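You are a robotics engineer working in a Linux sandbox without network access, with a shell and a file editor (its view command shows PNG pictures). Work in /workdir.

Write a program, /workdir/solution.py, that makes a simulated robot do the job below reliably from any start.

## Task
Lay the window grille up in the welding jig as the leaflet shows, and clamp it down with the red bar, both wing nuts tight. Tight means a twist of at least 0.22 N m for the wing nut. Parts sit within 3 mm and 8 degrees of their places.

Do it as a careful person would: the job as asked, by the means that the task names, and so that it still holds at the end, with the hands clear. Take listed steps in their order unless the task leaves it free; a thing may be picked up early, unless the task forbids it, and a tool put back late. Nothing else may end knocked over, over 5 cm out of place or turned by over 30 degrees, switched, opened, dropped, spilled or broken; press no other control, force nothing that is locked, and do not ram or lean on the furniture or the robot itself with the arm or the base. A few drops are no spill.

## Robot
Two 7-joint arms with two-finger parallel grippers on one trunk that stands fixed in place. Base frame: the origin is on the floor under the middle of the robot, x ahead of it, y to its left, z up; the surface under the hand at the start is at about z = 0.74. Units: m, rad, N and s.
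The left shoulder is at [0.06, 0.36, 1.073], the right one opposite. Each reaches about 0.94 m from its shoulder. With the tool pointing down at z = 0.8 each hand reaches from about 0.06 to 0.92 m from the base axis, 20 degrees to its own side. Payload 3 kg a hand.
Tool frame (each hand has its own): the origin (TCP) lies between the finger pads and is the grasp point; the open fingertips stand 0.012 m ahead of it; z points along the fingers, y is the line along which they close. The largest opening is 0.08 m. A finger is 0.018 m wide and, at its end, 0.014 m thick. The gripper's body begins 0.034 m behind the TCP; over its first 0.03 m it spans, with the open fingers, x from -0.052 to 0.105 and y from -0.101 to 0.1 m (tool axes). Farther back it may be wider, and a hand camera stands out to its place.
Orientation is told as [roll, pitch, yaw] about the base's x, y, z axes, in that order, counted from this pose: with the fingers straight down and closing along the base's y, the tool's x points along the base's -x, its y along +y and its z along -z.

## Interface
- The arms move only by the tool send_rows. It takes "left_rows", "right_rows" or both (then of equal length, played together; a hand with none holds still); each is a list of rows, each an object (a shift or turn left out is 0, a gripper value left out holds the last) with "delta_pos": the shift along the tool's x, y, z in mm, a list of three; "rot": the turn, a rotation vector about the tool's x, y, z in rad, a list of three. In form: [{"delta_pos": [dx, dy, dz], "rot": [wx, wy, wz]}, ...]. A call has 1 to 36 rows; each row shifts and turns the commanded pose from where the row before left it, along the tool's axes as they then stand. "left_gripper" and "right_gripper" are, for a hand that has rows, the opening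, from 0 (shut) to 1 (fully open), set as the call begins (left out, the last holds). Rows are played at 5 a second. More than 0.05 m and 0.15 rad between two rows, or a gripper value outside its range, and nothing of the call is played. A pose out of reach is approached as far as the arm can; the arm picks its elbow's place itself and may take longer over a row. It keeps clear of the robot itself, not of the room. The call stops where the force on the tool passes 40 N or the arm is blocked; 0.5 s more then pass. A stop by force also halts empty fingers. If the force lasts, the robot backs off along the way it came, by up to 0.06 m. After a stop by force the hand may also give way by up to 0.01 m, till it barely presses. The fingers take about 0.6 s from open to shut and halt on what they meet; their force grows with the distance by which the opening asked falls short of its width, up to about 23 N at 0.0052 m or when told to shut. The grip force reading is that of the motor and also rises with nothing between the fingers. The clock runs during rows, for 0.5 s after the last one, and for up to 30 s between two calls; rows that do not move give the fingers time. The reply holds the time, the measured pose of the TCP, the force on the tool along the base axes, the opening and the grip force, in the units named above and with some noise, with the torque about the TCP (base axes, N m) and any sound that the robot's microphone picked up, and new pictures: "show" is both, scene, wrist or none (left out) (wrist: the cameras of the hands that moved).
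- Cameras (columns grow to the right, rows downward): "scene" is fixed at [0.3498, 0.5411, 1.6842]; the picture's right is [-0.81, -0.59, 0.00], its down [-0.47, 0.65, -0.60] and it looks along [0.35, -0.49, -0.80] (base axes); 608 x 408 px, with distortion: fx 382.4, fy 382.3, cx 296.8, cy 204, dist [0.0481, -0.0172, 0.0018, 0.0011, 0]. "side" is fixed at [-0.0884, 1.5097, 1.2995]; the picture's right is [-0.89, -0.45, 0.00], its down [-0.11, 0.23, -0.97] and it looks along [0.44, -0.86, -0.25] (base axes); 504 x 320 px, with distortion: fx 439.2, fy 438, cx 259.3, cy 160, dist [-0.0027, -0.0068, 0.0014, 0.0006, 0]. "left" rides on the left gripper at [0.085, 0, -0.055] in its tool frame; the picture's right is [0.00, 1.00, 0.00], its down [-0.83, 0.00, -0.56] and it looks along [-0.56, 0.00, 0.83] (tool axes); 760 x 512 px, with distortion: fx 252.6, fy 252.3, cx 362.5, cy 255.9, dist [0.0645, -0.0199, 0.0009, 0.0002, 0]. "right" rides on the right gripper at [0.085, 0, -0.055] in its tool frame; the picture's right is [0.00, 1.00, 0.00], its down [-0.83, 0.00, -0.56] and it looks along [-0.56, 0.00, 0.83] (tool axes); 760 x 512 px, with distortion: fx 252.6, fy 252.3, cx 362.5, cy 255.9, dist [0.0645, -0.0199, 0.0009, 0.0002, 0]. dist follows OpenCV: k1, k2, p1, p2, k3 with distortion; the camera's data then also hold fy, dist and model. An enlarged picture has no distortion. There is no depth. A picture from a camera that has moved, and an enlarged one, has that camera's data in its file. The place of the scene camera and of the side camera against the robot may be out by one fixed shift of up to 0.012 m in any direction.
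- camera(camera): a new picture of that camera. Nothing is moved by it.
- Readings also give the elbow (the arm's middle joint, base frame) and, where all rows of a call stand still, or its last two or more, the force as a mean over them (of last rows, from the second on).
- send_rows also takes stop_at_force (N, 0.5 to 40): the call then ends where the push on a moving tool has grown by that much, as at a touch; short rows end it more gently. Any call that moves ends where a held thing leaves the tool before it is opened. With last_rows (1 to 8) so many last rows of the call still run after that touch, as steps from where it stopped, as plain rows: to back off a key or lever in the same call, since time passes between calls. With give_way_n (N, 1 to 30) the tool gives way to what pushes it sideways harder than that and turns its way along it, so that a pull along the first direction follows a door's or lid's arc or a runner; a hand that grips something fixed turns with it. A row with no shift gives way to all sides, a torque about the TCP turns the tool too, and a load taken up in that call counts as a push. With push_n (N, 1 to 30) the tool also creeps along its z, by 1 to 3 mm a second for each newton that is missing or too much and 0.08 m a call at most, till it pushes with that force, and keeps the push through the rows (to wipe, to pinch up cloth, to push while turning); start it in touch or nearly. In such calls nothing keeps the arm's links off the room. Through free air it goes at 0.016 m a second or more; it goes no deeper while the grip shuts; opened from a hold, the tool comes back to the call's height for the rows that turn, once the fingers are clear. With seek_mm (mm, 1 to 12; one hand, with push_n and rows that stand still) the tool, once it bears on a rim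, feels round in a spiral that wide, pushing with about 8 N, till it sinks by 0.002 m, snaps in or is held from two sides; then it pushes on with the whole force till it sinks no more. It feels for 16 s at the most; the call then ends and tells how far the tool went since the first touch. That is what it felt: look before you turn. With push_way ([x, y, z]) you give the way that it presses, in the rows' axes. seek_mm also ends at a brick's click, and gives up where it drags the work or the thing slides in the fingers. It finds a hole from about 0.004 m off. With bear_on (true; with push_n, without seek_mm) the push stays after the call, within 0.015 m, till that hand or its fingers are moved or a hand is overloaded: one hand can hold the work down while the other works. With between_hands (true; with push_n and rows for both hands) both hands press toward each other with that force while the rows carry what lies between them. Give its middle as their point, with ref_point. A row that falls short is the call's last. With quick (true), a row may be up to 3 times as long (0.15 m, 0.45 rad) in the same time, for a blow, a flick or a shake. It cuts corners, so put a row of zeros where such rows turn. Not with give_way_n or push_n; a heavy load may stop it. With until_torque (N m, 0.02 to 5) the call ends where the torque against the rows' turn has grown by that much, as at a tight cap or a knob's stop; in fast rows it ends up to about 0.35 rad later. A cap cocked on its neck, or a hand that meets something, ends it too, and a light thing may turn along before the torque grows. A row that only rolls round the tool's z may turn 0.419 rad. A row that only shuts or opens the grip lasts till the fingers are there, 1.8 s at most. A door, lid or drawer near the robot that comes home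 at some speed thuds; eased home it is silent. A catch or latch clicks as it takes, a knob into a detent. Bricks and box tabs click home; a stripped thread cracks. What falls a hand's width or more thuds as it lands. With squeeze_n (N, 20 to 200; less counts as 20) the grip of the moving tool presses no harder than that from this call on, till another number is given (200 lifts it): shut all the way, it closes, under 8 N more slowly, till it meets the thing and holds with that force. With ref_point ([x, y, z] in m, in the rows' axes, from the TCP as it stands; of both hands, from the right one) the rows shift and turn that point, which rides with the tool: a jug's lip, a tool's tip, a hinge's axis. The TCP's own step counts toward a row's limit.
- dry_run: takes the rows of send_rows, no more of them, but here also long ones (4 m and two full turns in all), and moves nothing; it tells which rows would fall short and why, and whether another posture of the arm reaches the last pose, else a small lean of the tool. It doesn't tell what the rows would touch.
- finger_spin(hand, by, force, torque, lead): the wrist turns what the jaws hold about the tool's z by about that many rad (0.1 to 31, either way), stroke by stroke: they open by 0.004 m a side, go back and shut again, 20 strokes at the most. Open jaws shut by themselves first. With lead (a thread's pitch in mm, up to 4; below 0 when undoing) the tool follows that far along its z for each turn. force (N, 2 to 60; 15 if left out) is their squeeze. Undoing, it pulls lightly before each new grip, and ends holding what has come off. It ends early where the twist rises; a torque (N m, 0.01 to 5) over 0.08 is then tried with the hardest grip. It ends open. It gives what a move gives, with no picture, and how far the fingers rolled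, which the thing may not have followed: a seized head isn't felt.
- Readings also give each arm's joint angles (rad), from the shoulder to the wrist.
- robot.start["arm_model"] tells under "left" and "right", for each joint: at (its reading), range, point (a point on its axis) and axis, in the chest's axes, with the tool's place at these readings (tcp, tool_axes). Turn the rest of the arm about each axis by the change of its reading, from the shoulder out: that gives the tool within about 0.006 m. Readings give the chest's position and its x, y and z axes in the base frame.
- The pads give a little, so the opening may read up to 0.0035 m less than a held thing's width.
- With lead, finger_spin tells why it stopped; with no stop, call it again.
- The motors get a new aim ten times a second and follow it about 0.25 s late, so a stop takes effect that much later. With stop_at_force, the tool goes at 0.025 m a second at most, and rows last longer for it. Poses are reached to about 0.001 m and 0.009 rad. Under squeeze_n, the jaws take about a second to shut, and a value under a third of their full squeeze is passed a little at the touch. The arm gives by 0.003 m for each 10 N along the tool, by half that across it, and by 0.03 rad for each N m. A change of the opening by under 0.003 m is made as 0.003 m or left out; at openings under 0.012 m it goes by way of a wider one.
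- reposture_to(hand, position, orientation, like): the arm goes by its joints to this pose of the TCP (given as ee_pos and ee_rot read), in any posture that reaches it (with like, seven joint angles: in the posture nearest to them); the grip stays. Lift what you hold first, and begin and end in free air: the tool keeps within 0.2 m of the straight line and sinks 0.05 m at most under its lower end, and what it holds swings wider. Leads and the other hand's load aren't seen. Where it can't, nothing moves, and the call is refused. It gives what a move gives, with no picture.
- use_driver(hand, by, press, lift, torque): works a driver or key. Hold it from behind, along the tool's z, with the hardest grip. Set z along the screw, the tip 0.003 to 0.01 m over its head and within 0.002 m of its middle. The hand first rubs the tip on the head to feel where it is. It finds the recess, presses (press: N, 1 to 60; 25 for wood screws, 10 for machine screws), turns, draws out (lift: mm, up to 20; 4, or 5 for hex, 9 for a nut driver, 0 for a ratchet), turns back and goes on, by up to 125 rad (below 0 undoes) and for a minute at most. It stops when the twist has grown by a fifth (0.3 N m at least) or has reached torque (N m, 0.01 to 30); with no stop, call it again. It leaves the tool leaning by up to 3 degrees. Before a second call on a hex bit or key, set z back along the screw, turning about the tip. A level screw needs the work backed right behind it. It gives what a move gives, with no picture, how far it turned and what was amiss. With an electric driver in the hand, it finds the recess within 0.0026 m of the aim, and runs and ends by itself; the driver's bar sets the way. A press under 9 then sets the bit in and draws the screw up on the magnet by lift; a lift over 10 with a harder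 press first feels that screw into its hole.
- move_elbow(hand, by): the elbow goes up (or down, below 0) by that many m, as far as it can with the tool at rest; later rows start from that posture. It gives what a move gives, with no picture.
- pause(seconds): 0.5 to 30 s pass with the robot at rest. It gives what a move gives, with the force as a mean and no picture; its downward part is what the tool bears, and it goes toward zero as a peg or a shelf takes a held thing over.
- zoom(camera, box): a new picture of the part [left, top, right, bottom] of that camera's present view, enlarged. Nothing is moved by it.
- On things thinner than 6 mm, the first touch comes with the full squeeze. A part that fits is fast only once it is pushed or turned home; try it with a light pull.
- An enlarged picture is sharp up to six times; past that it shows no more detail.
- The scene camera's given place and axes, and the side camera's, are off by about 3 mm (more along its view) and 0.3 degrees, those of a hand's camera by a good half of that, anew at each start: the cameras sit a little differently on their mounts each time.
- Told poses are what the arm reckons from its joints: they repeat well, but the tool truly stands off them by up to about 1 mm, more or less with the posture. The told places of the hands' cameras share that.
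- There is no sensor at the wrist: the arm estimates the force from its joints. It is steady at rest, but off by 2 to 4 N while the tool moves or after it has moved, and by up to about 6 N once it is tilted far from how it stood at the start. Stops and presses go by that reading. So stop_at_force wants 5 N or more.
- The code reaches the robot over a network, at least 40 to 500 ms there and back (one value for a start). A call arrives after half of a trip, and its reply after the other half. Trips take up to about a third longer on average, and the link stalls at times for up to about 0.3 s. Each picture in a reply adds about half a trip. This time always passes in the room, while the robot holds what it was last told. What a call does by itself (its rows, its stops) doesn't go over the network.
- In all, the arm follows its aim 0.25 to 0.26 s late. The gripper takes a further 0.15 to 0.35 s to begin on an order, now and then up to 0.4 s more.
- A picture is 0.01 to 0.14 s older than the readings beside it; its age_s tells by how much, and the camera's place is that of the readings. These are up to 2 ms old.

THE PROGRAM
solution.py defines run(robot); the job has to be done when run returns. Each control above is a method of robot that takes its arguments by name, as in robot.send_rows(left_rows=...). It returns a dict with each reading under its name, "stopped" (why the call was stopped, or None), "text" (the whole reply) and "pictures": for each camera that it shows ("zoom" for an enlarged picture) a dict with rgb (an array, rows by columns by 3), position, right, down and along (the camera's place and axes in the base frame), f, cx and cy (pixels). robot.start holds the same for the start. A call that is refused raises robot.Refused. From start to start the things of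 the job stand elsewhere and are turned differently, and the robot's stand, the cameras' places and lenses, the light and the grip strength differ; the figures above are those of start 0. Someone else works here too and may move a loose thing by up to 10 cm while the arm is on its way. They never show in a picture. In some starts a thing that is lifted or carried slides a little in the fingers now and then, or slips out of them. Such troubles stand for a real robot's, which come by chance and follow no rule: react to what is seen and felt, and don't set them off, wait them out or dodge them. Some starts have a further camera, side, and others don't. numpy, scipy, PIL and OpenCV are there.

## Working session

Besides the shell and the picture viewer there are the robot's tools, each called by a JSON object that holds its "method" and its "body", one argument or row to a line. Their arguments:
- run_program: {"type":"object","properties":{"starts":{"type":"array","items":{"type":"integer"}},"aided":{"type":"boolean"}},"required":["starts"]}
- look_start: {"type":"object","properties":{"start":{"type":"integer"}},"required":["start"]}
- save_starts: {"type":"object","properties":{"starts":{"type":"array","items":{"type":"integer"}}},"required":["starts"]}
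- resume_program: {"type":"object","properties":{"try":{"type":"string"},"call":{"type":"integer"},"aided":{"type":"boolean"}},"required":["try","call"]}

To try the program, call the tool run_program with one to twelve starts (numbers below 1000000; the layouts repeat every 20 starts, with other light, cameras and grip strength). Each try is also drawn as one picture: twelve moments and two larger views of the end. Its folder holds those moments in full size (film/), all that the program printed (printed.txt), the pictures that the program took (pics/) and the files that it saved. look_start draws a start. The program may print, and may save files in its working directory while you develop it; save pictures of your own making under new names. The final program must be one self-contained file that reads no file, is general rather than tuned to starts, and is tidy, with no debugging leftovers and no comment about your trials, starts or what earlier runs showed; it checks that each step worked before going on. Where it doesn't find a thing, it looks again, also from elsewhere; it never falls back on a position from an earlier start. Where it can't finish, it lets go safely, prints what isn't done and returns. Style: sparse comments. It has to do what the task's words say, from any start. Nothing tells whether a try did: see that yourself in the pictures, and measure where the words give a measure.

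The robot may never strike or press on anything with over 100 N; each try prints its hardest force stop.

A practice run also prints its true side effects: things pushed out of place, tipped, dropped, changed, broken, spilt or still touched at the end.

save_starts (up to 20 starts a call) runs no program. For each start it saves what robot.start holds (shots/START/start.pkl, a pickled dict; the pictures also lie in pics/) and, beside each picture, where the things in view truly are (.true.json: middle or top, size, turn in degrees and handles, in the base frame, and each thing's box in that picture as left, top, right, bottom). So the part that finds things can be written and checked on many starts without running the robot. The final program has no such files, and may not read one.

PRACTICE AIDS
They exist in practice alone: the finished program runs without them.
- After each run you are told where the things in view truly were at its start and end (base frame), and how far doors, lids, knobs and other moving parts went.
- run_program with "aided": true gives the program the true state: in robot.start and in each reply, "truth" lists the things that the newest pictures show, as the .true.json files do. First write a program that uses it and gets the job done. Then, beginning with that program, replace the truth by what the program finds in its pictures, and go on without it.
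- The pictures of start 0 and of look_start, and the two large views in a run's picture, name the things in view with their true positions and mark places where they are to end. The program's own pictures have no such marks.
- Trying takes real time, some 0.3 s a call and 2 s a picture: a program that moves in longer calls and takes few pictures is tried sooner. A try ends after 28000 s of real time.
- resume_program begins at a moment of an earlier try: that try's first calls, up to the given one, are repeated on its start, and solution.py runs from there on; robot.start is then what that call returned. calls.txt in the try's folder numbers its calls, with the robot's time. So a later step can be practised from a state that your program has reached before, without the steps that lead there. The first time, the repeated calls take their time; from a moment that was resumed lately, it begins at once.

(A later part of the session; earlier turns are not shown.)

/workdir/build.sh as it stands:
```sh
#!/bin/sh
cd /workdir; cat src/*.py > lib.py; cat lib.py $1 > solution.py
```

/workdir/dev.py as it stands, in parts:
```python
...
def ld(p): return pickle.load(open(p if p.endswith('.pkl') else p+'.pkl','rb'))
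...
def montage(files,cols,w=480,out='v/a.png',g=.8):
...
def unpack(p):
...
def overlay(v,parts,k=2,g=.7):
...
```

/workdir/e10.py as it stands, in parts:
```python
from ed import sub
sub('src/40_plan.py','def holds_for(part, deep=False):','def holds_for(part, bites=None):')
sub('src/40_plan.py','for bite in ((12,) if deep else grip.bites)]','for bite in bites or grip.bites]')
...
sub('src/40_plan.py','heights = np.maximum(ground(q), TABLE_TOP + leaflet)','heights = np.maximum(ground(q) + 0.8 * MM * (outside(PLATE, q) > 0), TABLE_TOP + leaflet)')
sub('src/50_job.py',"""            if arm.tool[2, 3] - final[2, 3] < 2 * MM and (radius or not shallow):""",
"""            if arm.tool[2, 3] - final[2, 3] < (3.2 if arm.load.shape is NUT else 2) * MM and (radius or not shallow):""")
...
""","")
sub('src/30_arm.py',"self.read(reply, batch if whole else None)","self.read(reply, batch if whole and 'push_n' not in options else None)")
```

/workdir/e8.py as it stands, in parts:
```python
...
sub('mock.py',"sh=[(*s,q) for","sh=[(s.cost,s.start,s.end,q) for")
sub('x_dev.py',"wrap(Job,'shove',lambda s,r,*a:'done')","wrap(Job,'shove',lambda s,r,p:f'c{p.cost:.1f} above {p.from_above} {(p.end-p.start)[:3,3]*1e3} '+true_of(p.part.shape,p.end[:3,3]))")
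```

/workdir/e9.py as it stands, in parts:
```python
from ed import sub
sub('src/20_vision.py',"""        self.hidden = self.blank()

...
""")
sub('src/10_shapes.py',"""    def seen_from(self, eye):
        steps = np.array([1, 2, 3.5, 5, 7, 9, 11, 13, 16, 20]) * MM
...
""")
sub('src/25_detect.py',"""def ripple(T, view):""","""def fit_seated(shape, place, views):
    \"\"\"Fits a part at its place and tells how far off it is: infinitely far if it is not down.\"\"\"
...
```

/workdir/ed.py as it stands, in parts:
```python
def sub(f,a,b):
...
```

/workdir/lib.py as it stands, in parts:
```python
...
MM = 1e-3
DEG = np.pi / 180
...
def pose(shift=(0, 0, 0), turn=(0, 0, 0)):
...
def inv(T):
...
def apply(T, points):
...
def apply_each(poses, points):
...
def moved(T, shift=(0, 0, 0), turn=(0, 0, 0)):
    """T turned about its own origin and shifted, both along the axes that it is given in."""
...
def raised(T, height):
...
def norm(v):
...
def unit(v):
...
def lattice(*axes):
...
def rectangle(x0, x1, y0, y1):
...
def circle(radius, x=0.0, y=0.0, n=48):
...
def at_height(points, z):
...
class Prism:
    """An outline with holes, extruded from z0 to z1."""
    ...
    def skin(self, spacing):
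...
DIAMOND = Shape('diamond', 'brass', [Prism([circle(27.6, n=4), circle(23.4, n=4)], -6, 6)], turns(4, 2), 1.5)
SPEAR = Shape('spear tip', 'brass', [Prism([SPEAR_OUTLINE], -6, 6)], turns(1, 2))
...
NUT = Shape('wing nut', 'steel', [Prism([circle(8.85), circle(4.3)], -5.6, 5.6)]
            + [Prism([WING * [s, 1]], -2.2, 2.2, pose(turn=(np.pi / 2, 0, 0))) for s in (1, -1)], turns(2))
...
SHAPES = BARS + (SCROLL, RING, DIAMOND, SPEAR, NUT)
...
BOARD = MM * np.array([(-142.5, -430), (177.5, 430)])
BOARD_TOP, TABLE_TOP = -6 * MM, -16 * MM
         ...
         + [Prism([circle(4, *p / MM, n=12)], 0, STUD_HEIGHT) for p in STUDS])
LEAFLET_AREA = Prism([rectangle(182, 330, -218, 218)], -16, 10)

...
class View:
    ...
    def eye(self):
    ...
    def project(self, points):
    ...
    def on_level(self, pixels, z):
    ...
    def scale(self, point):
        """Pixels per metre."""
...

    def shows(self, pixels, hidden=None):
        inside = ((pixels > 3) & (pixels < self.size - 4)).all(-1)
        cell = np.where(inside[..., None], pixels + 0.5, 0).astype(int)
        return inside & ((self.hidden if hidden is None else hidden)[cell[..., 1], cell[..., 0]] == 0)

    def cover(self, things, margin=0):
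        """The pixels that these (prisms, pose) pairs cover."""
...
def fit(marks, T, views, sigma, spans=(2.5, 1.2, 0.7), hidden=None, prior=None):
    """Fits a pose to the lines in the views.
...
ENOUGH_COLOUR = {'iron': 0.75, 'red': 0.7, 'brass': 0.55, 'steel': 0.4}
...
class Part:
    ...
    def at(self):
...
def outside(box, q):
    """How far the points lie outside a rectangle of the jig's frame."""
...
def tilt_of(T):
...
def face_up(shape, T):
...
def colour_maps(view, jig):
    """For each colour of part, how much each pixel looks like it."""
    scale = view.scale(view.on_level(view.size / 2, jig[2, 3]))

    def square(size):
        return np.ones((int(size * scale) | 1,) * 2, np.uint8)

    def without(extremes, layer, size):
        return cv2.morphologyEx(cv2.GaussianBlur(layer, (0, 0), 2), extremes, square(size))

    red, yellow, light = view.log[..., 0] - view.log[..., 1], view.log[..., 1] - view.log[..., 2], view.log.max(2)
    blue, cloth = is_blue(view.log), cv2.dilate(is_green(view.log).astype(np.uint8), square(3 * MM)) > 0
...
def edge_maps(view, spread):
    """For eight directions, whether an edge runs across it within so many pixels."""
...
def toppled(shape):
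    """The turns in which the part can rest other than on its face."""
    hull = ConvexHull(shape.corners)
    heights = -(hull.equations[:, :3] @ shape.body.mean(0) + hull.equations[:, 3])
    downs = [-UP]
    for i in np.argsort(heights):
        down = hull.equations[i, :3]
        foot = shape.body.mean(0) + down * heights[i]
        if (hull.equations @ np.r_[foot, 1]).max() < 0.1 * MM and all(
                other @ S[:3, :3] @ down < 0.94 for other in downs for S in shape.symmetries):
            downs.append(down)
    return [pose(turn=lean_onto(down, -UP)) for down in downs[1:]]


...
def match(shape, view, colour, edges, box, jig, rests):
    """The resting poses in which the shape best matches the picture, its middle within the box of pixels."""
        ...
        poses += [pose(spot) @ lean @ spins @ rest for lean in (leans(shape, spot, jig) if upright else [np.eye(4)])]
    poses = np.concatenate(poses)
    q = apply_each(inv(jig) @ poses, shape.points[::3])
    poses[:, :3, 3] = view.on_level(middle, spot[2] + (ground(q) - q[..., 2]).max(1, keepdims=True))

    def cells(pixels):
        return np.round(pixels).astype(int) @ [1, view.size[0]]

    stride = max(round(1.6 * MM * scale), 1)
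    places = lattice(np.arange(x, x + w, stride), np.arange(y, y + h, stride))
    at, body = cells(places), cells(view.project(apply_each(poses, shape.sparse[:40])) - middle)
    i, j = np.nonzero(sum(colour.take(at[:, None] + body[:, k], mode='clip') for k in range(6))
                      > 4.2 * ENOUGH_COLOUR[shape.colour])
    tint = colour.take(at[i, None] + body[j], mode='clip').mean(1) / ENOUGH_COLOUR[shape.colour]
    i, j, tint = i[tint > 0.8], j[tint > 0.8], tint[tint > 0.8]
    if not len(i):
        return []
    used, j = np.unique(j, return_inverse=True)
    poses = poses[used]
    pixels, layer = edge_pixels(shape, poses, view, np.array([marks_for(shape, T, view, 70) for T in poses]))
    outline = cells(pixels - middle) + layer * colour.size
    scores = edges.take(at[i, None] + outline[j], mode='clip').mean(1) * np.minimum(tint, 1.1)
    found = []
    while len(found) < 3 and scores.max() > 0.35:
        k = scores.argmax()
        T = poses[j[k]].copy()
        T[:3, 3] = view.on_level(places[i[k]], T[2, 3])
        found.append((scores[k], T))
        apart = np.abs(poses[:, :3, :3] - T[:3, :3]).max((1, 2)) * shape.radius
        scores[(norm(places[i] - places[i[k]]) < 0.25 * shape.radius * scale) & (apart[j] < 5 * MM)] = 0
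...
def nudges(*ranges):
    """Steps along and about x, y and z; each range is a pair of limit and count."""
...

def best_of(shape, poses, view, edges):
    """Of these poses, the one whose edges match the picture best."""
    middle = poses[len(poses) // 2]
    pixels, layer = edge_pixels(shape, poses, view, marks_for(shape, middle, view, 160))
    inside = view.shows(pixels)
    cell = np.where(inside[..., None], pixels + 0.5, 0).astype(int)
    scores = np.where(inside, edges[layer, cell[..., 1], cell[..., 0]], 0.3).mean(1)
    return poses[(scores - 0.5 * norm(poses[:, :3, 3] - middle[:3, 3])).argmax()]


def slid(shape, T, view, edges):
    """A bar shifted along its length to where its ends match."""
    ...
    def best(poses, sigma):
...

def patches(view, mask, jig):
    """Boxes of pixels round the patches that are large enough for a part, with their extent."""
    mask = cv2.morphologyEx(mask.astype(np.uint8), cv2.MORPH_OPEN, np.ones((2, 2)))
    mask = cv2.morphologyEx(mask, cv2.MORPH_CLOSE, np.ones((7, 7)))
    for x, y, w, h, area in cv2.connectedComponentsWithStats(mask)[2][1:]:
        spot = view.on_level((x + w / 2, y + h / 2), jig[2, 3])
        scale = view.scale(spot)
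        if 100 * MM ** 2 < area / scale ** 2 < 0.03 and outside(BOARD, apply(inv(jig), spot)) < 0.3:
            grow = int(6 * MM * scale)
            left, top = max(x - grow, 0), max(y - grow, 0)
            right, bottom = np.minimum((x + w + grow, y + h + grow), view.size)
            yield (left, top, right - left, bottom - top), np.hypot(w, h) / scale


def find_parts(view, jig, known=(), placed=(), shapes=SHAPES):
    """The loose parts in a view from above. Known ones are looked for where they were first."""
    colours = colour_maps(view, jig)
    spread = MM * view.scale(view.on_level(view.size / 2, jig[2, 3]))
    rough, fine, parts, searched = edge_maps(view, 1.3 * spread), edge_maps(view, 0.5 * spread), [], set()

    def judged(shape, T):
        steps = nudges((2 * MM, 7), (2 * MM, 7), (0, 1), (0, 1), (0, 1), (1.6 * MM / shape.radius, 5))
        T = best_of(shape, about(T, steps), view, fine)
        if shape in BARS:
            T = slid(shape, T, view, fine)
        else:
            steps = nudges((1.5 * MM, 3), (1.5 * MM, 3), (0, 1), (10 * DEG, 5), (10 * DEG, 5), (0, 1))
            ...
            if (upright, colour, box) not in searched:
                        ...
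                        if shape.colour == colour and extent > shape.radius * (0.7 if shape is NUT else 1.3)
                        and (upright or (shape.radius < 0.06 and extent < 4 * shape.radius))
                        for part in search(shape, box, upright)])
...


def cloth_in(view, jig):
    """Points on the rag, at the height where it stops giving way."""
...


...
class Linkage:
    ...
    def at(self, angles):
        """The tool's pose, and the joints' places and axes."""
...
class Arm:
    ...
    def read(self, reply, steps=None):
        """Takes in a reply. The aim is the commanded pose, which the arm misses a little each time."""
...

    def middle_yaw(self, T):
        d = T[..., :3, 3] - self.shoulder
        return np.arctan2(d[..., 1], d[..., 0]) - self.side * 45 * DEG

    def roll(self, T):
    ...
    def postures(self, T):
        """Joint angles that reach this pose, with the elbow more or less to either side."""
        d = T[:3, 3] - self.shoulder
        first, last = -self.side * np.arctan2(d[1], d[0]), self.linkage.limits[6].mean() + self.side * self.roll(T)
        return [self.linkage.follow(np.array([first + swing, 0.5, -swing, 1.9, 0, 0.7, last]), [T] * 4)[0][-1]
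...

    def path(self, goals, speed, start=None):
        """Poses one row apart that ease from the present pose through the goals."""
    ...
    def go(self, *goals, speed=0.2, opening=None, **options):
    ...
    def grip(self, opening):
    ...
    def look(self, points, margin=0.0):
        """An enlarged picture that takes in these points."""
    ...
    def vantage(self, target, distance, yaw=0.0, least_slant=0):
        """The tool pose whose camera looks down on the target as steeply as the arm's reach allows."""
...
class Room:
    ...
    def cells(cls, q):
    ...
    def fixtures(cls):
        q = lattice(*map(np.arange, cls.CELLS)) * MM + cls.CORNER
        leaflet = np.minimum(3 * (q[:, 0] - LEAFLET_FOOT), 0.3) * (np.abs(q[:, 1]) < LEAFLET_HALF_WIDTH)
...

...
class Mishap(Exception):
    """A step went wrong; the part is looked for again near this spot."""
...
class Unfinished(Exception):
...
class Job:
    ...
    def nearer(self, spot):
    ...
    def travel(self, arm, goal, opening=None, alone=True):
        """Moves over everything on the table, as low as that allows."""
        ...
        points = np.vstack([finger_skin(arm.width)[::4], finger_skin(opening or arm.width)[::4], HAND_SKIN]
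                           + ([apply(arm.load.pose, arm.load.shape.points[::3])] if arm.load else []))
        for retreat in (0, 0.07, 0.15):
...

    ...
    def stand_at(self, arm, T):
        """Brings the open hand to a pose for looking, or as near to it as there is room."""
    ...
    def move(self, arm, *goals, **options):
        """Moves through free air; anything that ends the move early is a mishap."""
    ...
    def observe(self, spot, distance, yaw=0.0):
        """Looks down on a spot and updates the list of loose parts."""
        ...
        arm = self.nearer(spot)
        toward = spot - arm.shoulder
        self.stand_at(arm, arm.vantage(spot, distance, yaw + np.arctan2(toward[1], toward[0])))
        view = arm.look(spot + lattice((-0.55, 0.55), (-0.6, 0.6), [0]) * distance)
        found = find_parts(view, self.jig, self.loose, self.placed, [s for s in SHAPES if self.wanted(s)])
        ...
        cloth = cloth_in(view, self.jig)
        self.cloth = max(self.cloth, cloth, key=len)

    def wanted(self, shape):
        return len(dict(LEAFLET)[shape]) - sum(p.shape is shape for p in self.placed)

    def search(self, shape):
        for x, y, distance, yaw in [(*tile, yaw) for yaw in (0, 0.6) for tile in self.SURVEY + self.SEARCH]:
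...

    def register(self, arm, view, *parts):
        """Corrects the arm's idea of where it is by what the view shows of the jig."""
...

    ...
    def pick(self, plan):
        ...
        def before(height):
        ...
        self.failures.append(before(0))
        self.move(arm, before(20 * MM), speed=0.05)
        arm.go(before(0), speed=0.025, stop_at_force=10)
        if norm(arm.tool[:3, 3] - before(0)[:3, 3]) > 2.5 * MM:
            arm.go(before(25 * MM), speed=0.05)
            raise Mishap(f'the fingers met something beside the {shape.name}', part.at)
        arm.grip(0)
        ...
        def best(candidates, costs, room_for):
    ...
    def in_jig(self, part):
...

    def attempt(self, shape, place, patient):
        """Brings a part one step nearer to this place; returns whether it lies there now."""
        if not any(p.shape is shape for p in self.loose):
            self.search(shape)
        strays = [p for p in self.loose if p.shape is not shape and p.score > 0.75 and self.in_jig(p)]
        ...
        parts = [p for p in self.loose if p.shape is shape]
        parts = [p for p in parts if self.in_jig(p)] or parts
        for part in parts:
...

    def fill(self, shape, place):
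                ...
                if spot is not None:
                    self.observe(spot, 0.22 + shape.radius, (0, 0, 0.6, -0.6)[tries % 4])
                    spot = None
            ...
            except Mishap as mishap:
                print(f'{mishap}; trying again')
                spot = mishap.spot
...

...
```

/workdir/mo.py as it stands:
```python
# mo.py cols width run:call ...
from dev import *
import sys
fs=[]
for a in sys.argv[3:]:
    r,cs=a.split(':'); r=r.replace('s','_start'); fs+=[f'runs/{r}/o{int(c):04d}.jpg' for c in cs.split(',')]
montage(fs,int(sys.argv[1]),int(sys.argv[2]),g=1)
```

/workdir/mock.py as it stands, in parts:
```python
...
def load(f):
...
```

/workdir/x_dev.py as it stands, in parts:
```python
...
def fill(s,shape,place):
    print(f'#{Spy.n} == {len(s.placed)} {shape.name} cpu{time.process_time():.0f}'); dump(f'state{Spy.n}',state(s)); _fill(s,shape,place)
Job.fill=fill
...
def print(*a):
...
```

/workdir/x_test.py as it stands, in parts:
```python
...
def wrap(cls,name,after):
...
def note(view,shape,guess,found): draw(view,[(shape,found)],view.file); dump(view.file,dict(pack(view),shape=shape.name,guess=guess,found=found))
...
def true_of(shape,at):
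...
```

View /workdir/v/a.png

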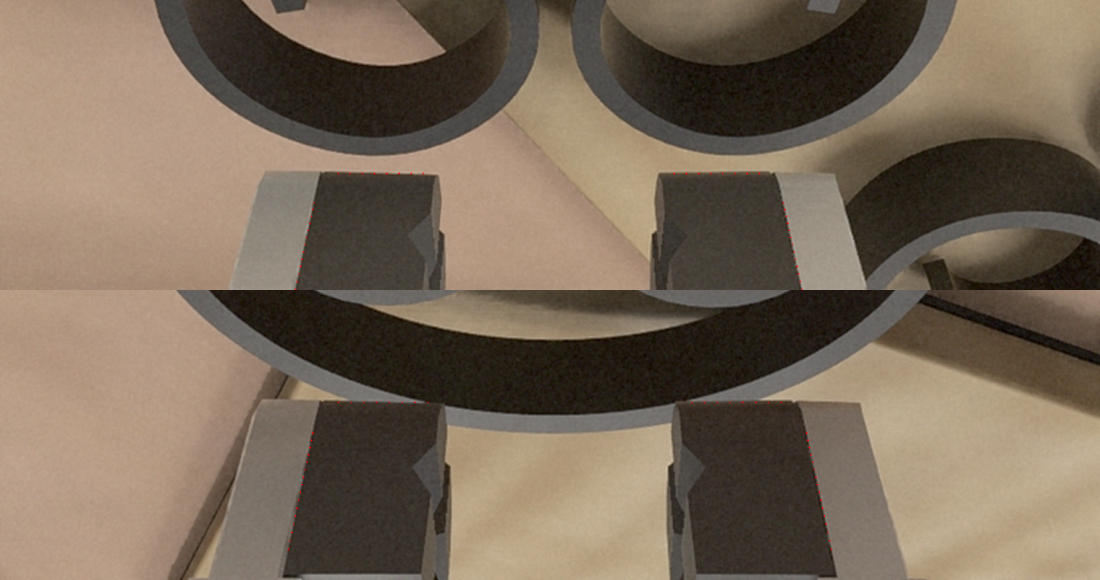

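```bash
cd /workdir && cat > e11.py <<'EOF'
from ed import sub
D,J='src/25_detect.py','src/50_job.py'
sub(J,'arm.load.shape.points[::3])]','arm.load.shape.skin[::11])]')
sub(J,"""        self.move(arm, before(20 * MM), speed=0.05)
        arm.go(before(0), speed=0.025, stop_at_force=10)
        if norm(arm.tool[:3, 3] - before(0)[:3, 3]) > 2.5 * MM:
            arm.go(before(25 * MM), speed=0.05)
""","""        for aside in at_height([(0, 0), *circle(MM, n=3)], 0):
            self.move(arm, moved(before(17 * MM), aside), speed=0.05)
            arm.go(moved(before(0), aside), speed=0.025, stop_at_force=10)
            if arm.tool[2, 3] - before(0)[2, 3] < 2.5 * MM:
                break
        else:
            arm.go(before(25 * MM), speed=0.05)
""")
sub('src/10_shapes.py','LEAFLET_AREA = Prism([rectangle(182, 330, -218, 218)], -16, 10)',
    'LEAFLET_AREA = Prism([[(182, -16), (330, -16), (280, 250), (182, 10)]], -218, 218, pose(turn=(np.pi / 2, 0, 0)))')
sub(D,"""    at, body = cells(places), cells(view.project(apply_each(poses, shape.sparse[:40])) - middle)
    i, j = np.nonzero(sum(colour.take(at[:, None] + body[:, k], mode='clip') for k in range(6))
                      > 4.2 * ENOUGH_COLOUR[shape.colour])
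    tint = colour.take(at[i, None] + body[j], mode='clip').mean(1) / ENOUGH_COLOUR[shape.colour]
""","""    at, body = cells(places), cells(view.project(apply_each(poses, shape.sparse[:40])) - middle)
    i, j = np.nonzero(mean_of(colour, at[:, None], body[:, :6], ...) > 0.7 * ENOUGH_COLOUR[shape.colour])
    tint = mean_of(colour, at[i], body, j) / ENOUGH_COLOUR[shape.colour]
""")
sub(D,"edges.take(at[i, None] + outline[j], mode='clip').mean(1) *","mean_of(edges, at[i], outline, j) *")
sub(D,"""    stride = max(round(1.6""","""    def mean_of(image, middles, offsets, which):
        return sum(image.take(middles + column[which], mode='clip') for column in offsets.T) / offsets.shape[1]

    stride = max(round(1.6""")
sub(D,'''    """The turns in which the part can rest other than on its face."""
    hull''','''    """The turns in which a squat part can rest other than on its face."""
    if shape not in (DIAMOND, SPEAR, NUT):
        return []
    hull''')
sub(D,"(upright or (shape.radius < 0.06 and extent < 4 * shape.radius))","(upright or (toppled(shape) and extent < 4 * shape.radius))")
sub(D,"outside(BOARD, apply(inv(jig), spot)) < 0.3:\n            grow = int(6 * MM * scale)","outside(BOARD, apply(inv(jig), spot)) < 0.25:\n            grow = int(margin * scale)")
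sub(D,"def patches(view, mask, jig):","def patches(view, mask, jig, margin=6 * MM):")
sub(D,'''def best_of(shape, poses, view, edges):
    """Of these poses, the one whose edges match the picture best."""
''','''def edge_scores(shape, poses, view, edges):
    """How well the part's edges match the picture in each of these poses, with a liking for the middle one."""
''')
sub(D,"""    return poses[(scores - 0.5 * norm(poses[:, :3, 3] - middle[:3, 3])).argmax()]
""","""    return scores - 0.5 * norm(poses[:, :3, 3] - middle[:3, 3])


def best_of(shape, poses, view, edges):
    return poses[edge_scores(shape, poses, view, edges).argmax()]
""")
sub(D,"    scale = view.scale(view.on_level(view.size / 2, jig[2, 3]))\n","    scale = view.scale_on(jig)\n")
sub(D,"    spread = MM * view.scale(view.on_level(view.size / 2, jig[2, 3]))\n","    spread = MM * view.scale_on(jig)\n")
sub('src/20_vision.py',"    def shows(self","""    def scale_on(self, level):
        return self.scale(self.on_level(self.size / 2, level[2, 3]))

    def shows(self""")
sub(D,"def cloth_in(view, jig):",'''def fallen_guesses(shape, view, jig, others):
    """Where a part may lie on or among the others: where its colour shows and they do not account for it."""
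    spread = MM * view.scale_on(jig)
    alike = [(p.shape.prisms, p.pose) for p in others if (p.shape.colour == 'brass') == (shape.colour == 'brass')]
    fresh, colour = view.cover(alike, round(1.5 * spread)) == 0, colour_maps(view, jig)[shape.colour]
    telling = np.where(fresh, colour, np.minimum(colour, 0.75 * ENOUGH_COLOUR[shape.colour]))
    angles = (18, 36) if shape.radius < 0.03 else (14,) if shape.radius < 0.06 else ()
    rests = [np.eye(4)] + [pose(turn=(*axis, 0)) for a in angles for axis in circle(a * DEG, n=6)] + toppled(shape)
    found = [pair for box, _ in patches(view, (colour > 0.5) & fresh, jig, 0.7 * shape.radius) for pair in
             match(shape, view, telling, edge_maps(view, 1.3 * spread), box, raised(jig, 7 * MM), rests)]
    guesses = []
    for _, T in sorted(found, key=lambda pair: -pair[0]):
        if len(guesses) < 8 and all(norm((T - U)[:3, 3]) > 4 * MM for U in guesses):
            guesses.append(T)
    return guesses


def fit_fallen(shape, T, views, jig, others):
    """Fits a part at any height and lean, from two views."""
    ray, lean = unit(views[0].eye - T[:3, 3]), min(12 * DEG, 12 * MM / shape.radius)
    steps = nudges((1.5 * MM, 3), (1.5 * MM, 3), (0, 1), (12 * DEG, 5), (lean, 5), (1.5 * MM / shape.radius, 3))
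    poses = np.concatenate([moved(T, ray * up * MM) @ steps for up in range(-14, 15, 2)])
    edges = [edge_maps(view, 0.7 * MM * view.scale_on(jig)) for view in views]
    T = poses[sum(edge_scores(shape, poses, *pair) for pair in zip(views, edges)).argmax()]
    seen = fit(shape, slid(shape, T, views[0], edges[0]), views, (5, 5, 5, 8, 8, 10))
    own = apply(seen.pose, shape.sparse)
    apart = all((p.distance(own) < 0).mean() < 0.1 for p in others)
    return Part(shape, face_up(shape, seen.pose), seen.score * apart, views[0])


def cloth_in(view, jig):''')
sub(J,"""        self.cloth = max(self.cloth, cloth, key=len)
""","""        self.cloth = max(self.cloth, cloth, key=len)
        return view
""")
sub(J,"""        toward = spot - arm.shoulder
        self.stand_at(arm, arm.vantage(spot, distance, yaw + np.arctan2(toward[1], toward[0])))
""","""        self.stand_at(arm, arm.vantage(spot, distance, yaw + arm.bearing(spot)))
""")
sub('src/30_arm.py',"""    def middle_yaw(self, T):
        d = T[..., :3, 3] - self.shoulder
        return np.arctan2(d[..., 1], d[..., 0]) - self.side * 45 * DEG
""","""    def bearing(self, points):
        d = points - self.shoulder
        return np.arctan2(d[..., 1], d[..., 0])

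    def middle_yaw(self, T):
        return self.bearing(T[..., :3, 3]) - self.side * 45 * DEG
""")
sub('src/30_arm.py',"""        d = T[:3, 3] - self.shoulder
        first, last = -self.side * np.arctan2(d[1], d[0]),""","""        first, last = -self.side * self.bearing(T[:3, 3]),""")
s=open(J).read()
a=s.index('    def search(self'); b=s.index('    def register(self')
s=s[:a]+'''    def missing(self, shape):
        return self.wanted(shape) - sum(p.shape is shape for p in self.loose)

    def look_for(self, shape, spot, distance, yaw):
        """Looks at a spot, and from a second side if a missing part may lie on other parts there."""
        view, arm = self.observe(spot, distance, yaw), self.nearer(spot)
        others = self.loose + self.placed
        guesses = fallen_guesses(shape, view, self.jig, others) if self.missing(shape) else []
        if guesses:
            spot = np.r_[spot[:2], self.jig[2, 3]]
            self.stand_at(arm, arm.vantage(spot, distance, yaw + arm.bearing(spot) + arm.side * 60 * DEG, 30))
            views = [view, arm.look([T[:3, 3] for T in guesses], shape.radius + 0.03)]
            part = max((fit_fallen(shape, T, views, self.jig, others) for T in guesses), key=lambda p: p.score)
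            if part.score > 0.62:
                self.loose.append(part)

    def search(self, shape):
        for x, y, distance, yaw in [(*tile, yaw) for yaw in (0, 0.6) for tile in self.SURVEY + self.SEARCH]:
            self.look_for(shape, apply(self.jig, (x, y, 0)), distance, yaw)
            if not self.missing(shape):
                return
        raise Unfinished(f'a {shape.name} was not found')

'''+s[b:]
open(J,'w').write(s)
sub(J,"        if not any(p.shape is shape for p in self.loose):\n","        if self.missing(shape):\n")
sub(J,"self.observe(spot, 0.22 + shape.radius, (0, 0,","self.look_for(shape, spot, 0.22 + shape.radius, (0, 0,")
sub(J,"""    def attempt(self""","""    def on_top(self, part):
        q = apply(inv(self.jig) @ part.pose, part.shape.sparse)
        return self.in_jig(part) or q[:, 2].mean() > BOARD_TOP + 11 * MM

    def attempt(self""")
sub(J,"parts = [p for p in parts if self.in_jig(p)] or parts","parts = [p for p in parts if self.on_top(p)] or parts")
sub('src/40_plan.py',"q = lattice(*map(np.arange, cls.CELLS)) * MM + cls.CORNER","q = np.float32(lattice(*map(np.arange, cls.CELLS)) * MM + cls.CORNER)")
sub('x_dev.py',"cpu{time.process_time():.0f}'); dump","cpu{time.process_time():.0f} mem{__import__(\"resource\").getrusage(0).ru_maxrss//1000}'); dump")
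EOF
python e11.py && sh build.sh; python t12.py | tail -1; cat > t14.py <<'EOF'
from dev import *
from lib import *
import sys
np.set_printoptions(precision=1,suppress=True,linewidth=200)
N={s.name:s for s in SHAPES}; ims=[]
for arg in sys.argv[1:]:
    r,name,a,b=arg.split(':'); r='runs/'+r.replace('s','_start'); sh=[s for s in SHAPES if s.name.startswith(name)][0]
    p=ld(f'{r}/o{int(a):04d}'); vs=[unpack(p),unpack(ld(f'{r}/o{int(b):04d}'))]; jig=p['jig']; placed=[Part(N[n],T) for n,T in p['placed']]
    loose=find_parts(vs[0],jig,[],placed); print([(q.shape.name[:3],round(float(q.score),2)) for q in loose]); t0=time.time()
    G=fallen_guesses(sh,vs[0],jig,loose+placed); t1=time.time(); R=[fit_fallen(sh,T,vs,jig,loose+placed) for T in G]
    print(f'{t1-t0:.1f}s {time.time()-t1:.1f}s',*[f'{q.score:.2f}{q.at*1e3}t{tilt_of(q.pose)/DEG:.0f}' for q in R])
    ims+=[overlay(v,sorted(R,key=lambda q:-q.score)[:1],2) for v in vs]
montage(ims,2,700,g=1)
EOF
grep -n "observe" runs/030_start103/log.txt | sed -n '/#29[0-9]/p' | cut -c1-60; grep -E "^(290|29[3-9]|30[0-2]) send" runs/030_start103/full.txt | cut -c1-70
```

```text
[('clamp bar', np.float64(0.91)), ('twisted bar', np.float64(0.95)), ('twisted bar', np.float64(0.94)), ('plain bar', np.float64(0.71)), ('wing nut', np.float64(0.72))] 1.6655309200286865 236.216
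179:  #291 observe cl92 di99/t16 sp94 sp94/t22 wi89 wi82
180:  #294 observe cl89 di99/t16 sp94 sp94/t22 wi89 wi82
181:  #297 observe cl89 di81/t23 sp97 sp90/t22 wi83 wi80
182:  #299 observe cl89 di81/t23 sp95 sp90/t22 wi89 wi83
290 send_rows r 753.1 [0.7012, -0.039, 0.9295] [0.0, 0.264, 0.464] [0.
293 send_rows l 763.2 [0.7338, 0.301, 1.0997] [-0.002, 0.23, -0.085] [
295 send_rows l 767.8 [0.4783, 0.4132, 0.9553] [0.004, 0.004, -0.002] 
296 send_rows r 770.6 [0.5996, -0.3322, 1.0067] [-0.003, 0.328, 0.056]
298 send_rows r 775.1 [0.7957, -0.3563, 1.0142] [0.001, 0.122, 0.014] 
300 send_rows r 781.0 [0.7371, -0.0263, 0.9857] [-0.004, 0.051, 0.459]
302 send_rows r 785.5 [0.5364, 0.0127, 0.9765] [0.002, 0.334, 0.67] [-
```

```bash
cd /workdir && export OMP_NUM_THREADS=1 OPENBLAS_NUM_THREADS=1; python t14.py 030s103:ring:291:303 030s110:long:27:75 | cut -c1-330
```

```text
[('dia', 0.61)]
1.1s 2.6s 0.92[659.1 -89.5 772.7]t1 0.00[636.7  42.1 766. ]t26 0.41[638.7 -75.  790.5]t25 0.48[636.2  41.  766.1]t26
[('cla', 0.94), ('lon', 0.99), ('lon', 0.85), ('twi', 0.93), ('twi', 1.0), ('win', 0.6), ('pla', 0.78), ('win', 0.78)]
2.3s 4.6s 0.51[696.6 258.5 766.8]t10 0.00[700.2 278.8 749.8]t3 0.00[696.2 264.5 751.3]t12 0.00[661.1 278.3 753.5]t2 0.00[695.1 266.5 748.1]t9 0.00[649.6 278.4 752.5]t2 0.00[649.5 278.5 752. ]t3 0.00[700.2 278.7 750.2]t4
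```

View /workdir/v/a.png

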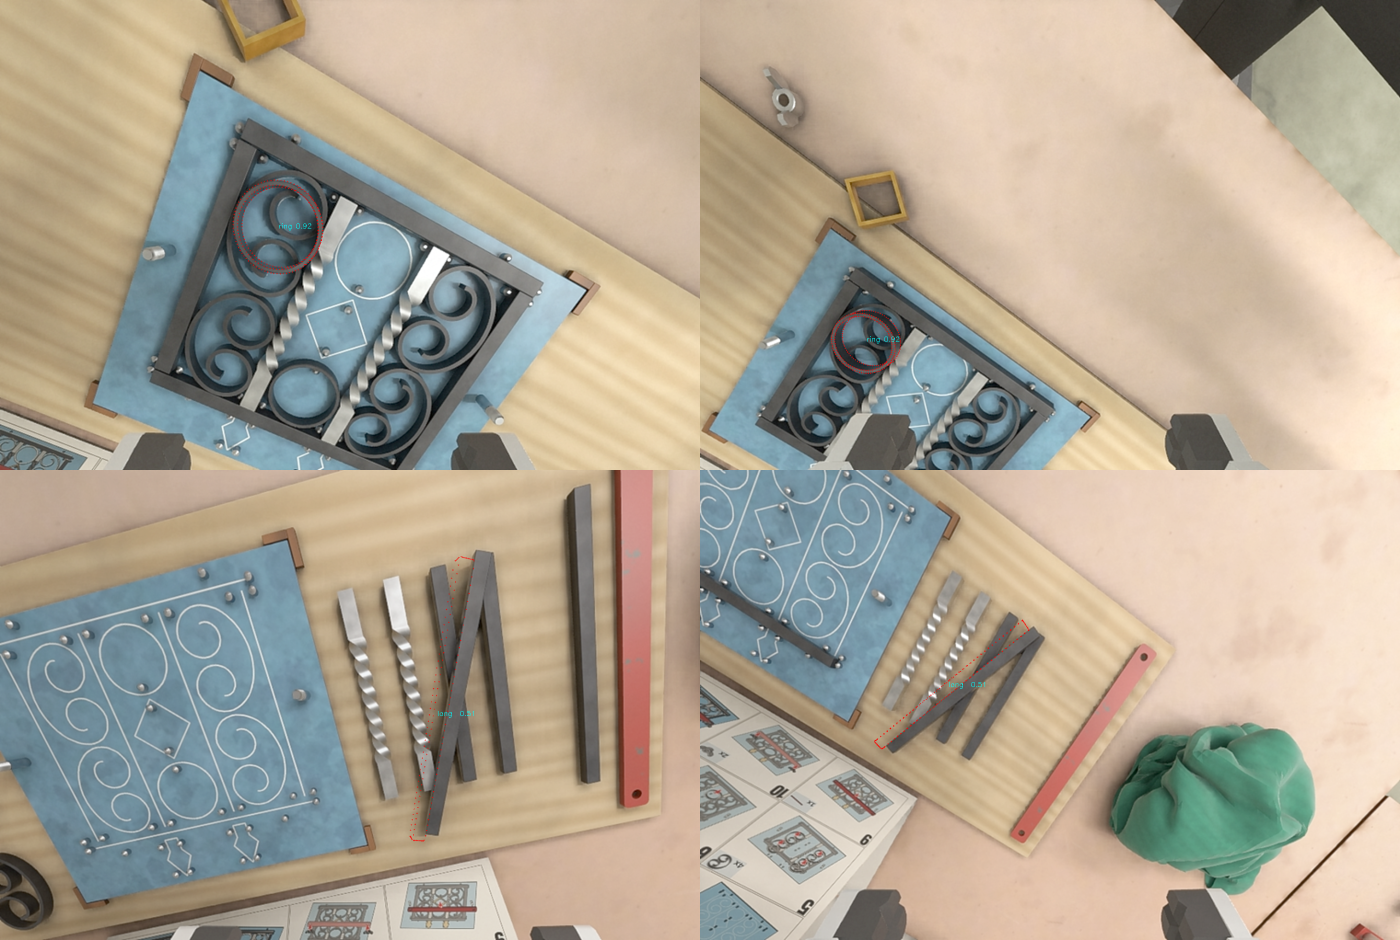

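```bash
cd /workdir && export OMP_NUM_THREADS=1 OPENBLAS_NUM_THREADS=1; sed -i "s/loose=find_parts(vs\[0\],jig,\[\],placed)/loose=find_parts(vs[0],jig,[Part(N[e[0]],e[1]) for e in ld(r+'\/state17')['loose']],placed)/" t14.py; python t14.py 030s110:long:27:75 030s110:long:45:75 | cut -c1-200
cat >> x_dev.py <<'EOF'
def dropping(seed):
    rng=np.random.default_rng(seed); done=set(); _lay=Job.lay
    def lay(s,plan):
        if len(s.placed) in done: return _lay(s,plan)
        done.add(len(s.placed)); arm=plan.arm; a=arm.tool; b=plan.goal@inv(arm.load.pose); k=rng.uniform(.3,1)
        T=arm.path([b],.02,a); T=T[int(k*(len(T)-1))]; T=raised(T,s.jig[2,3]+.04-apply(T@arm.load.pose,arm.load.shape.corners)[:,2].min())
        s.travel(arm,T); arm.grip(arm.width+.006); arm.load=None; raise Mishap('DROPPED',arm.tool[:3,3])
    Job.lay=lay
wrap(Job,'look_for',lambda s,r,shape,*a: ' '.join(f'{p.score:.2f}{p.at*1e3}t{tilt_of(p.pose)/DEG:.0f} '+true_of(shape,p.at) for p in s.loose if p.shape is shape and s.on_top(p))+(' MISSING' if s.missing(shape) else ''))
_ff=fit_fallen
def fit_fallen(shape,T,views,jig,others):
    r=_ff(shape,T,views,jig,others); v=views[1]
    if r.score>=getattr(v,'best',0): v.best=r.score; note(v,shape,T,r.pose)
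    return r
EOF
echo "def run(robot): dropping(1); go(Job(Spy(robot)),70,True)" | cat x_dev.py - > x_test.py; sh build.sh x_test.py; python -c "import solution"
```

```text
[('cla', 0.93), ('lon', 0.99), ('twi', 1.0), ('twi', 0.93), ('pla', 0.8), ('pla', 0.78), ('win', 0.78)]
2.3s 4.4s 0.88[694.7 272.3 765.1]t2 0.87[694.7 272.3 765.2]t2 0.00[696.2 264.5 751.3]t12 0.77[689.4 274.3 765.3]t2 0.00[698.9 239.  745.7]t3 0.64[700.6 269.6 761. ]t6 0.69[682.9 276.7 765.4]t2 0.67[72
[('cla', 0.93), ('pla', 0.97), ('twi', 0.91), ('twi', 0.79), ('pla', 0.73)]
0.9s 4.3s 0.00[692.1 271.8 759.9]t10 0.88[691.3 271.  751.7]t7 0.00[691.9 271.8 759.9]t10 0.76[681.4 278.5 777.1]t13 0.75[714.  265.5 767.3]t4 0.00[692.  271.8 760.1]t10 0.73[664.9 282.4 763. ]t7 0.00
```

{"method": "run_program", "body": {
  "starts": [112,118],
  "aided": true
}}

```text
start 112: the program ran to its end; ended at 2345 s after 811 calls; force stops 0; side effects: none; picture: runs/031_start112/film.png
truly, at the start (base frame, m): long rail middle [0.725, 0.301, 0.756], turned -90.0 degrees; long rail middle [0.725, 0.337, 0.756], turned -90.0 degrees; plain bar middle [0.725, 0.229, 0.756], turned -90.0 degrees; plain bar middle [0.725, 0.265, 0.756], turned -90.0 degrees; twisted bar middle [0.725, 0.157, 0.756], turned -90.0 degrees; twisted bar middle [0.725, 0.193, 0.756], turned -90.0 degrees; iron scroll middle [0.823, -0.235, 0.756], turned -90.0 degrees; iron scroll middle [0.823, -0.321, 0.756], turned -90.0 degrees; iron scroll middle [0.89, -0.406, 0.755], turned 80.0 degrees; iron scroll middle [0.709, -0.235, 0.756], turned -90.0 degrees; iron ring middle [0.723, -0.321, 0.756], turned -90.0 degrees; iron ring middle [0.745, -0.453, 0.756], turned 104.0 degrees; brass diamond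 middle [0.464, -0.235, 0.746], turned -39.0 degrees; brass spear tip middle [0.416, -0.345, 0.746], turned 59.0 degrees; brass spear tip middle [0.529, -0.157, 0.746], turned 168.0 degrees; clamp bar middle [0.646, 0.391, 0.754], turned -92.0 degrees
truly, at the end (base frame, m): long rail middle [0.617, -0.024, 0.762], turned 0.0 degrees; long rail middle [0.798, -0.025, 0.762], turned 180.0 degrees; plain bar middle [0.708, -0.129, 0.762], turned 91.0 degrees; plain bar middle [0.707, 0.079, 0.762], turned -88.0 degrees; twisted bar middle [0.708, 0.01, 0.762], turned -88.0 degrees; twisted bar middle [0.708, -0.06, 0.762], turned -90.0 degrees; iron scroll middle [0.75, 0.044, 0.762], turned -90.0 degrees; iron scroll middle [0.75, -0.095, 0.762], turned 88.0 degrees; iron scroll middle [0.666, 0.044, 0.762], turned -90.0 degrees; iron scroll middle [0.665, -0.095, 0.762], turned 90.0 degrees; iron ring middle [0.764, -0.025, 0.762], turned -112.0 degrees; iron ring middle [0.651, -0.025, 0.762], turned -57.0 degrees; brass diamond middle [0.708, -0.025, 0.762], turned -90.0 degrees; brass spear tip middle [0.824, -0.06, 0.762], turned -90.0 degrees; brass spear tip middle [0.824, 0.01, 0.762], turned -88.0 degrees; clamp bar middle [0.707, -0.024, 0.772], turned -180.0 degrees
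DONE 811 mishaps 30 elbow 0.195 cpu 309

start 118: the program ran to its end; ended at 1846 s after 719 calls; force stops 1, the hardest at 40 N; side effects: none; picture: runs/031_start118/film.png
truly, at the start (base frame, m): long rail middle [0.725, 0.351, 0.756], turned -90.0 degrees; long rail middle [0.725, 0.387, 0.756], turned -90.0 degrees; plain bar middle [0.725, 0.279, 0.756], turned -90.0 degrees; plain bar middle [0.697, 0.316, 0.756], turned 95.0 degrees; twisted bar middle [0.725, 0.207, 0.756], turned -90.0 degrees; twisted bar middle [0.725, 0.243, 0.756], turned -90.0 degrees; iron scroll middle [0.823, -0.185, 0.756], turned -90.0 degrees; iron scroll middle [0.823, -0.271, 0.756], turned -90.0 degrees; iron scroll middle [0.839, -0.398, 0.756], turned 115.0 degrees; iron scroll middle [0.709, -0.185, 0.756], turned -90.0 degrees; iron ring middle [0.726, -0.288, 0.756], turned 146.0 degrees; iron ring middle [0.713, -0.4, 0.756], turned 143.0 degrees; brass diamond middle [0.421, -0.179, 0.746], turned -81.0 degrees; brass spear tip middle [0.51, -0.384, 0.746], turned -43.0 degrees; brass spear tip middle [0.632, -0.325, 0.756], turned 159.0 degrees; clamp bar middle [0.725, 0.427, 0.754], turned -90.0 degrees
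truly, at the end (base frame, m): long rail middle [0.617, 0.025, 0.762], turned 180.0 degrees; long rail middle [0.798, 0.025, 0.762], turned 180.0 degrees; plain bar middle [0.708, -0.079, 0.762], turned 157.0 degrees; plain bar middle [0.707, 0.129, 0.762], turned 157.0 degrees; twisted bar middle [0.708, 0.06, 0.762], turned -90.0 degrees; twisted bar middle [0.708, -0.01, 0.762], turned -90.0 degrees; iron scroll middle [0.75, 0.094, 0.762], turned -90.0 degrees; iron scroll middle [0.666, -0.044, 0.762], turned 90.0 degrees; iron scroll middle [0.75, -0.044, 0.762], turned 90.0 degrees; iron scroll middle [0.666, 0.094, 0.762], turned -90.0 degrees; iron ring middle [0.764, 0.025, 0.762], turned 171.0 degrees; iron ring middle [0.651, 0.025, 0.762], turned 57.0 degrees; brass diamond middle [0.708, 0.026, 0.762], turned -90.0 degrees; brass spear tip middle [0.825, -0.009, 0.762], turned -90.0 degrees; brass spear tip middle [0.654, 0.028, 0.762], turned -149.0 degrees; clamp bar middle [0.725, 0.427, 0.754], turned -90.0 degrees
UNFINISHED 719 Unfinished('a spear tip would not go into its place')
```

```bash
cd /workdir; for r in 112 118; do sed -e 's/  */ /g' -e 's/\[ /[/g' -e 's/; trying again/ !!/' runs/031_start$r/log.txt | grep -v DROPPED | grep -B1 '!!\|40 N\|MISSING' | grep -v '^--' | cut -c1-125 | awk '!(/observe/)' | head -48; grep == runs/031_start$r/log.txt | grep mem | tail -1; done
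```

```text
 #64 again 0.77 [-3.2 4.9 -4.7][-9.6 -1.2 0.1] true [0.614, -0.015, 0.767] y-180.0 t51
the long rail is not where it was !!
 #69 again 0.79 [-1.4 -0.1 -3.8][-5.5 2.3 -0.2] true [0.614, -0.015, 0.767] y-180.0 t51
the long rail needs another grip !!
 #78 track 0.46 [-0.4 -0.6 -0. ][-0. -0. -0.3]
the long rail does not lie in the fingers as it should !!
 #144 again 0.92 [13.2 -2.4 1. ][-34.9 -1.1 -0.4] true [0.708, 0.08, 0.764] y-90.0 t54
the plain bar needs another grip !!
 #214 look_for 0.79[712.5 62.5 760.8]t0 true [0.713, 0.062, 0.768] y1.0 t90
the twisted bar cannot be gripped !!
 #382 look_for MISSING
 #385 look_for MISSING
 #390 look_for MISSING
 #420 again 0.00 [0. -1. -2.][-0. 0. -4.1] true [0.762, -0.098, 0.774] y66.0 t0
the ring is not where it was !!
 #424 look_for MISSING
 #427 look_for MISSING
 #432 look_for MISSING
 #436 look_for MISSING
 #438 look_for MISSING
 #552 inspect inf 0.90 [-2. -1.8 6. ][-0.3 17.4 0.9] true [0.823, -0.061, 0.768] y-89.0 t19
the spear tip does not sit in its place !!
 #623 look_for MISSING
 #627 again 0.66 [3. 2.8 -0.1][-1.2 -2.2 1.6] true [0.691, 0.129, 0.787] y-147.0 t13
the clamp bar is not where it was !!
 #631 look_for MISSING
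 #635 again 0.65 [0.8 2.2 -0. ][-0. -0. 0.6] true [0.691, 0.129, 0.787] y-147.0 t13
the clamp bar is not where it was !!
 #639 look_for MISSING
 #643 again 0.54 [-7. 9.6 1.8][0.4 -0.2 -1.3] true [0.691, 0.129, 0.787] y-147.0 t13
the clamp bar is not where it was !!
 #647 again 0.77 [1.3 -6.5 14.2][-8.2 1.9 -1.3] true [0.691, 0.129, 0.787] y-147.0 t13
the clamp bar needs another grip !!
 #649 again 0.92 [-4.8 9.8 13.8][-3.4 -8.2 1.4] true [0.691, 0.129, 0.787] y-147.0 t13
the clamp bar needs another grip !!
 #713 grip 39.2
 #718 look_for MISSING
 #722 look_for MISSING
 #727 look_for MISSING
 #731 look_for MISSING
#695 == 17 wing nut cpu275 mem903
 #57 again 0.73 [-1.2 -2.9 1.9][7.7 5.5 -0.5] true [0.614, 0.036, 0.767] y-180.0 t52
the long rail is not where it was !!
 #63 again 0.77 [-1.5 1.7 -6.7][3.8 5. -0.1] true [0.614, 0.036, 0.767] y-180.0 t52
the long rail needs another grip !!
 #65 again 0.94 [-3.4 -2.1 11.1][-3.2 33. 1.7] true [0.614, 0.036, 0.767] y-180.0 t52
the long rail needs another grip !!
 #71 grip 15.9
the grip on the long rail failed !!
 #81 grip 15.8
the grip on the long rail failed !!
 #88 again 0.79 [-1.8 -5.5 -2.4][-2.9 2.3 -0.2] true [0.615, 0.036, 0.767] y-180.0 t52
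the long rail needs another grip !!
 #97 again 0.84 [-3.2 7.5 12.2][-2.2 34.5 -1.3] true [0.615, 0.036, 0.767] y-180.0 t52
the long rail needs another grip !!
 #102 grip 15.9
the grip on the long rail failed !!
 #109 again 0.83 [-1.6 0.8 -1.8][-2.1 2.9 -0.1] true [0.615, 0.036, 0.767] y-180.0 t51
the long rail needs another grip !!
 #112 again 0.92 [-4.2 9.5 5.9][1.2 37. -0.5] true [0.615, 0.036, 0.767] y-180.0 t51
the long rail needs another grip !!
 #118 grip 16.1
the grip on the long rail failed !!
 #125 again 0.88 [-0.1 5.6 11.6][-6.7 -1.9 -0.3] true [0.615, 0.036, 0.767] y-180.0 t46
 #128 ! ['stopped in row 1 (right hand): the force on the tool passed its limit at 40 N (the readings are from after the stop
 #128 grip 0.0
the grip on the long rail failed !!
 #136 again 0.87 [-0.5 0. 12. ][-8.7 6. -0.5] true [0.615, 0.037, 0.767] y-180.0 t45
the long rail needs another grip !!
 #139 again 0.84 [-1. 1.2 -9.3][-4.4 3. 0.9] true [0.615, 0.037, 0.767] y-180.0 t45
the long rail needs another grip !!
 #148 again 0.88 [-1.5 7.4 -9.1][1.5 3. -0.3] true [0.615, 0.037, 0.767] y-180.0 t45
the long rail needs another grip !!
 #150 again 0.77 [-2.6 9. -7.7][-0.6 1.4 0.8] true [0.615, 0.037, 0.767] y-180.0 t45
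the long rail needs another grip !!
 #153 again 0.77 [1.7 -2.8 -0.8][-5.3 -13.8 0.1] true [0.615, 0.037, 0.767] y-180.0 t45
the long rail needs another grip !!
 #163 ! ['stopped in row 4 (left hand): touch']
the fingers met something beside the long rail !!
 #169 again 0.55 [-0.8 8.6 -0. ][-0. -0. 0.2] true [0.615, 0.036, 0.767] y-180.0 t45
the long rail is not where it was !!
 #177 grip 0.0
the grip on the long rail failed !!
 #186 grip 0.0
the grip on the long rail failed !!
 #248 grip 0.0
the grip on the plain bar failed !!
 #254 again 0.82 [-0.8 -3.9 11.6][15.5 2.2 -0.4] true [0.709, 0.129, 0.764] y90.0 t52
the plain bar needs another grip !!
#631 == 14 spear tip cpu312 mem912
```

```bash
cd /workdir && sed -e 's/  */ /g' -e 's/\[ /[/g' runs/031_start112/log.txt | grep -E "#(3[89]|4[1-4]|7[1-3])[0-9] (look_for|observe|pick)" | grep -v MISSING | cut -c1-110;  python mo.py 3 520 031s112:380,382,422,424,716,718
```

```text
 #382 observe cl80 ri89 di88 sp99 sp88 wi92 wi84
 #385 observe cl81 ri89 di88 sp99 sp88 wi92 wi84
 #388 observe cl81 ri89 di86 sp89 sp84 wi84 wi74
 #392 observe cl81 ri90 di86 sp89 sp84 wi84 wi74
 #394 pick r c1.3 at[724.7 -318.1 754.4] t0 g0/120/56 o68 tcp12 p-0 roll0 sl21 to [763.9 -22.6]
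 #418 pick r c1.3 at[728.3 -319.4 756.8] t18 g0/60/56 o68 tcp12 p0 roll0 sl119 to [651.3 -22.6]
 #422 observe cl81 di86 sp89 sp84 wi95 wi92
 #427 observe cl81 di86 sp89 sp84 wi95 wi92
 #430 observe cl81 di86 sp91 sp85 wi83 wi80
 #434 observe cl81 di86 sp91 sp85 wi83 wi80
 #438 observe cl81 di86 sp91 sp85 wi83 wi80
 #440 observe cl81 di94 sp94 sp91 wi83 wi80
 #442 look_for 0.80[757. -94.3 776.3]t0 true [0.762, -0.098, 0.774] y66.0 t0
 #442 pick r c1.3 at[757. -94.3 776.3] t0 g0/120/56 o68 tcp12 p0 roll0 sl119 to [651.3 -22.6]
 #735 look_for 0.85[617.5 59.9 774.1]t1 
 #735 pick l c0.0 at[617.5 59.9 774.1] t1 g0/0/40 o52 tcp13 p-0 roll0 sl109 to [707.7 107.5][ WARN:0@0.482] global loadsave.cpp:275 findDecoder imread_('runs/031_start112/o0380.jpg'): can't open/read file: check file path/integrity
[ WARN:0@0.490] global loadsave.cpp:275 findDecoder imread_('runs/031_start112/o0716.jpg'): can't open/read file: check file path/integrity
Traceback (most recent call last):
  File "/workdir/mo.py", line 7, in <module>
    montage(fs,int(sys.argv[1]),int(sys.argv[2]),g=1)
    ~~~~~~~^^^^^^^^^^^^^^^^^^^^^^^^^^^^^^^^^^^^^^^^^^
  File "/workdir/dev.py", line 22, in montage
    ims=[f if not isinstance(f,str) else cv2.imread(f) for f in files]; h=int(w*ims[0].shape[0]/ims[0].shape[1])
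                                                                                ^^^^^^^^^^^^
AttributeError: 'NoneType' object has no attribute 'shape'
```

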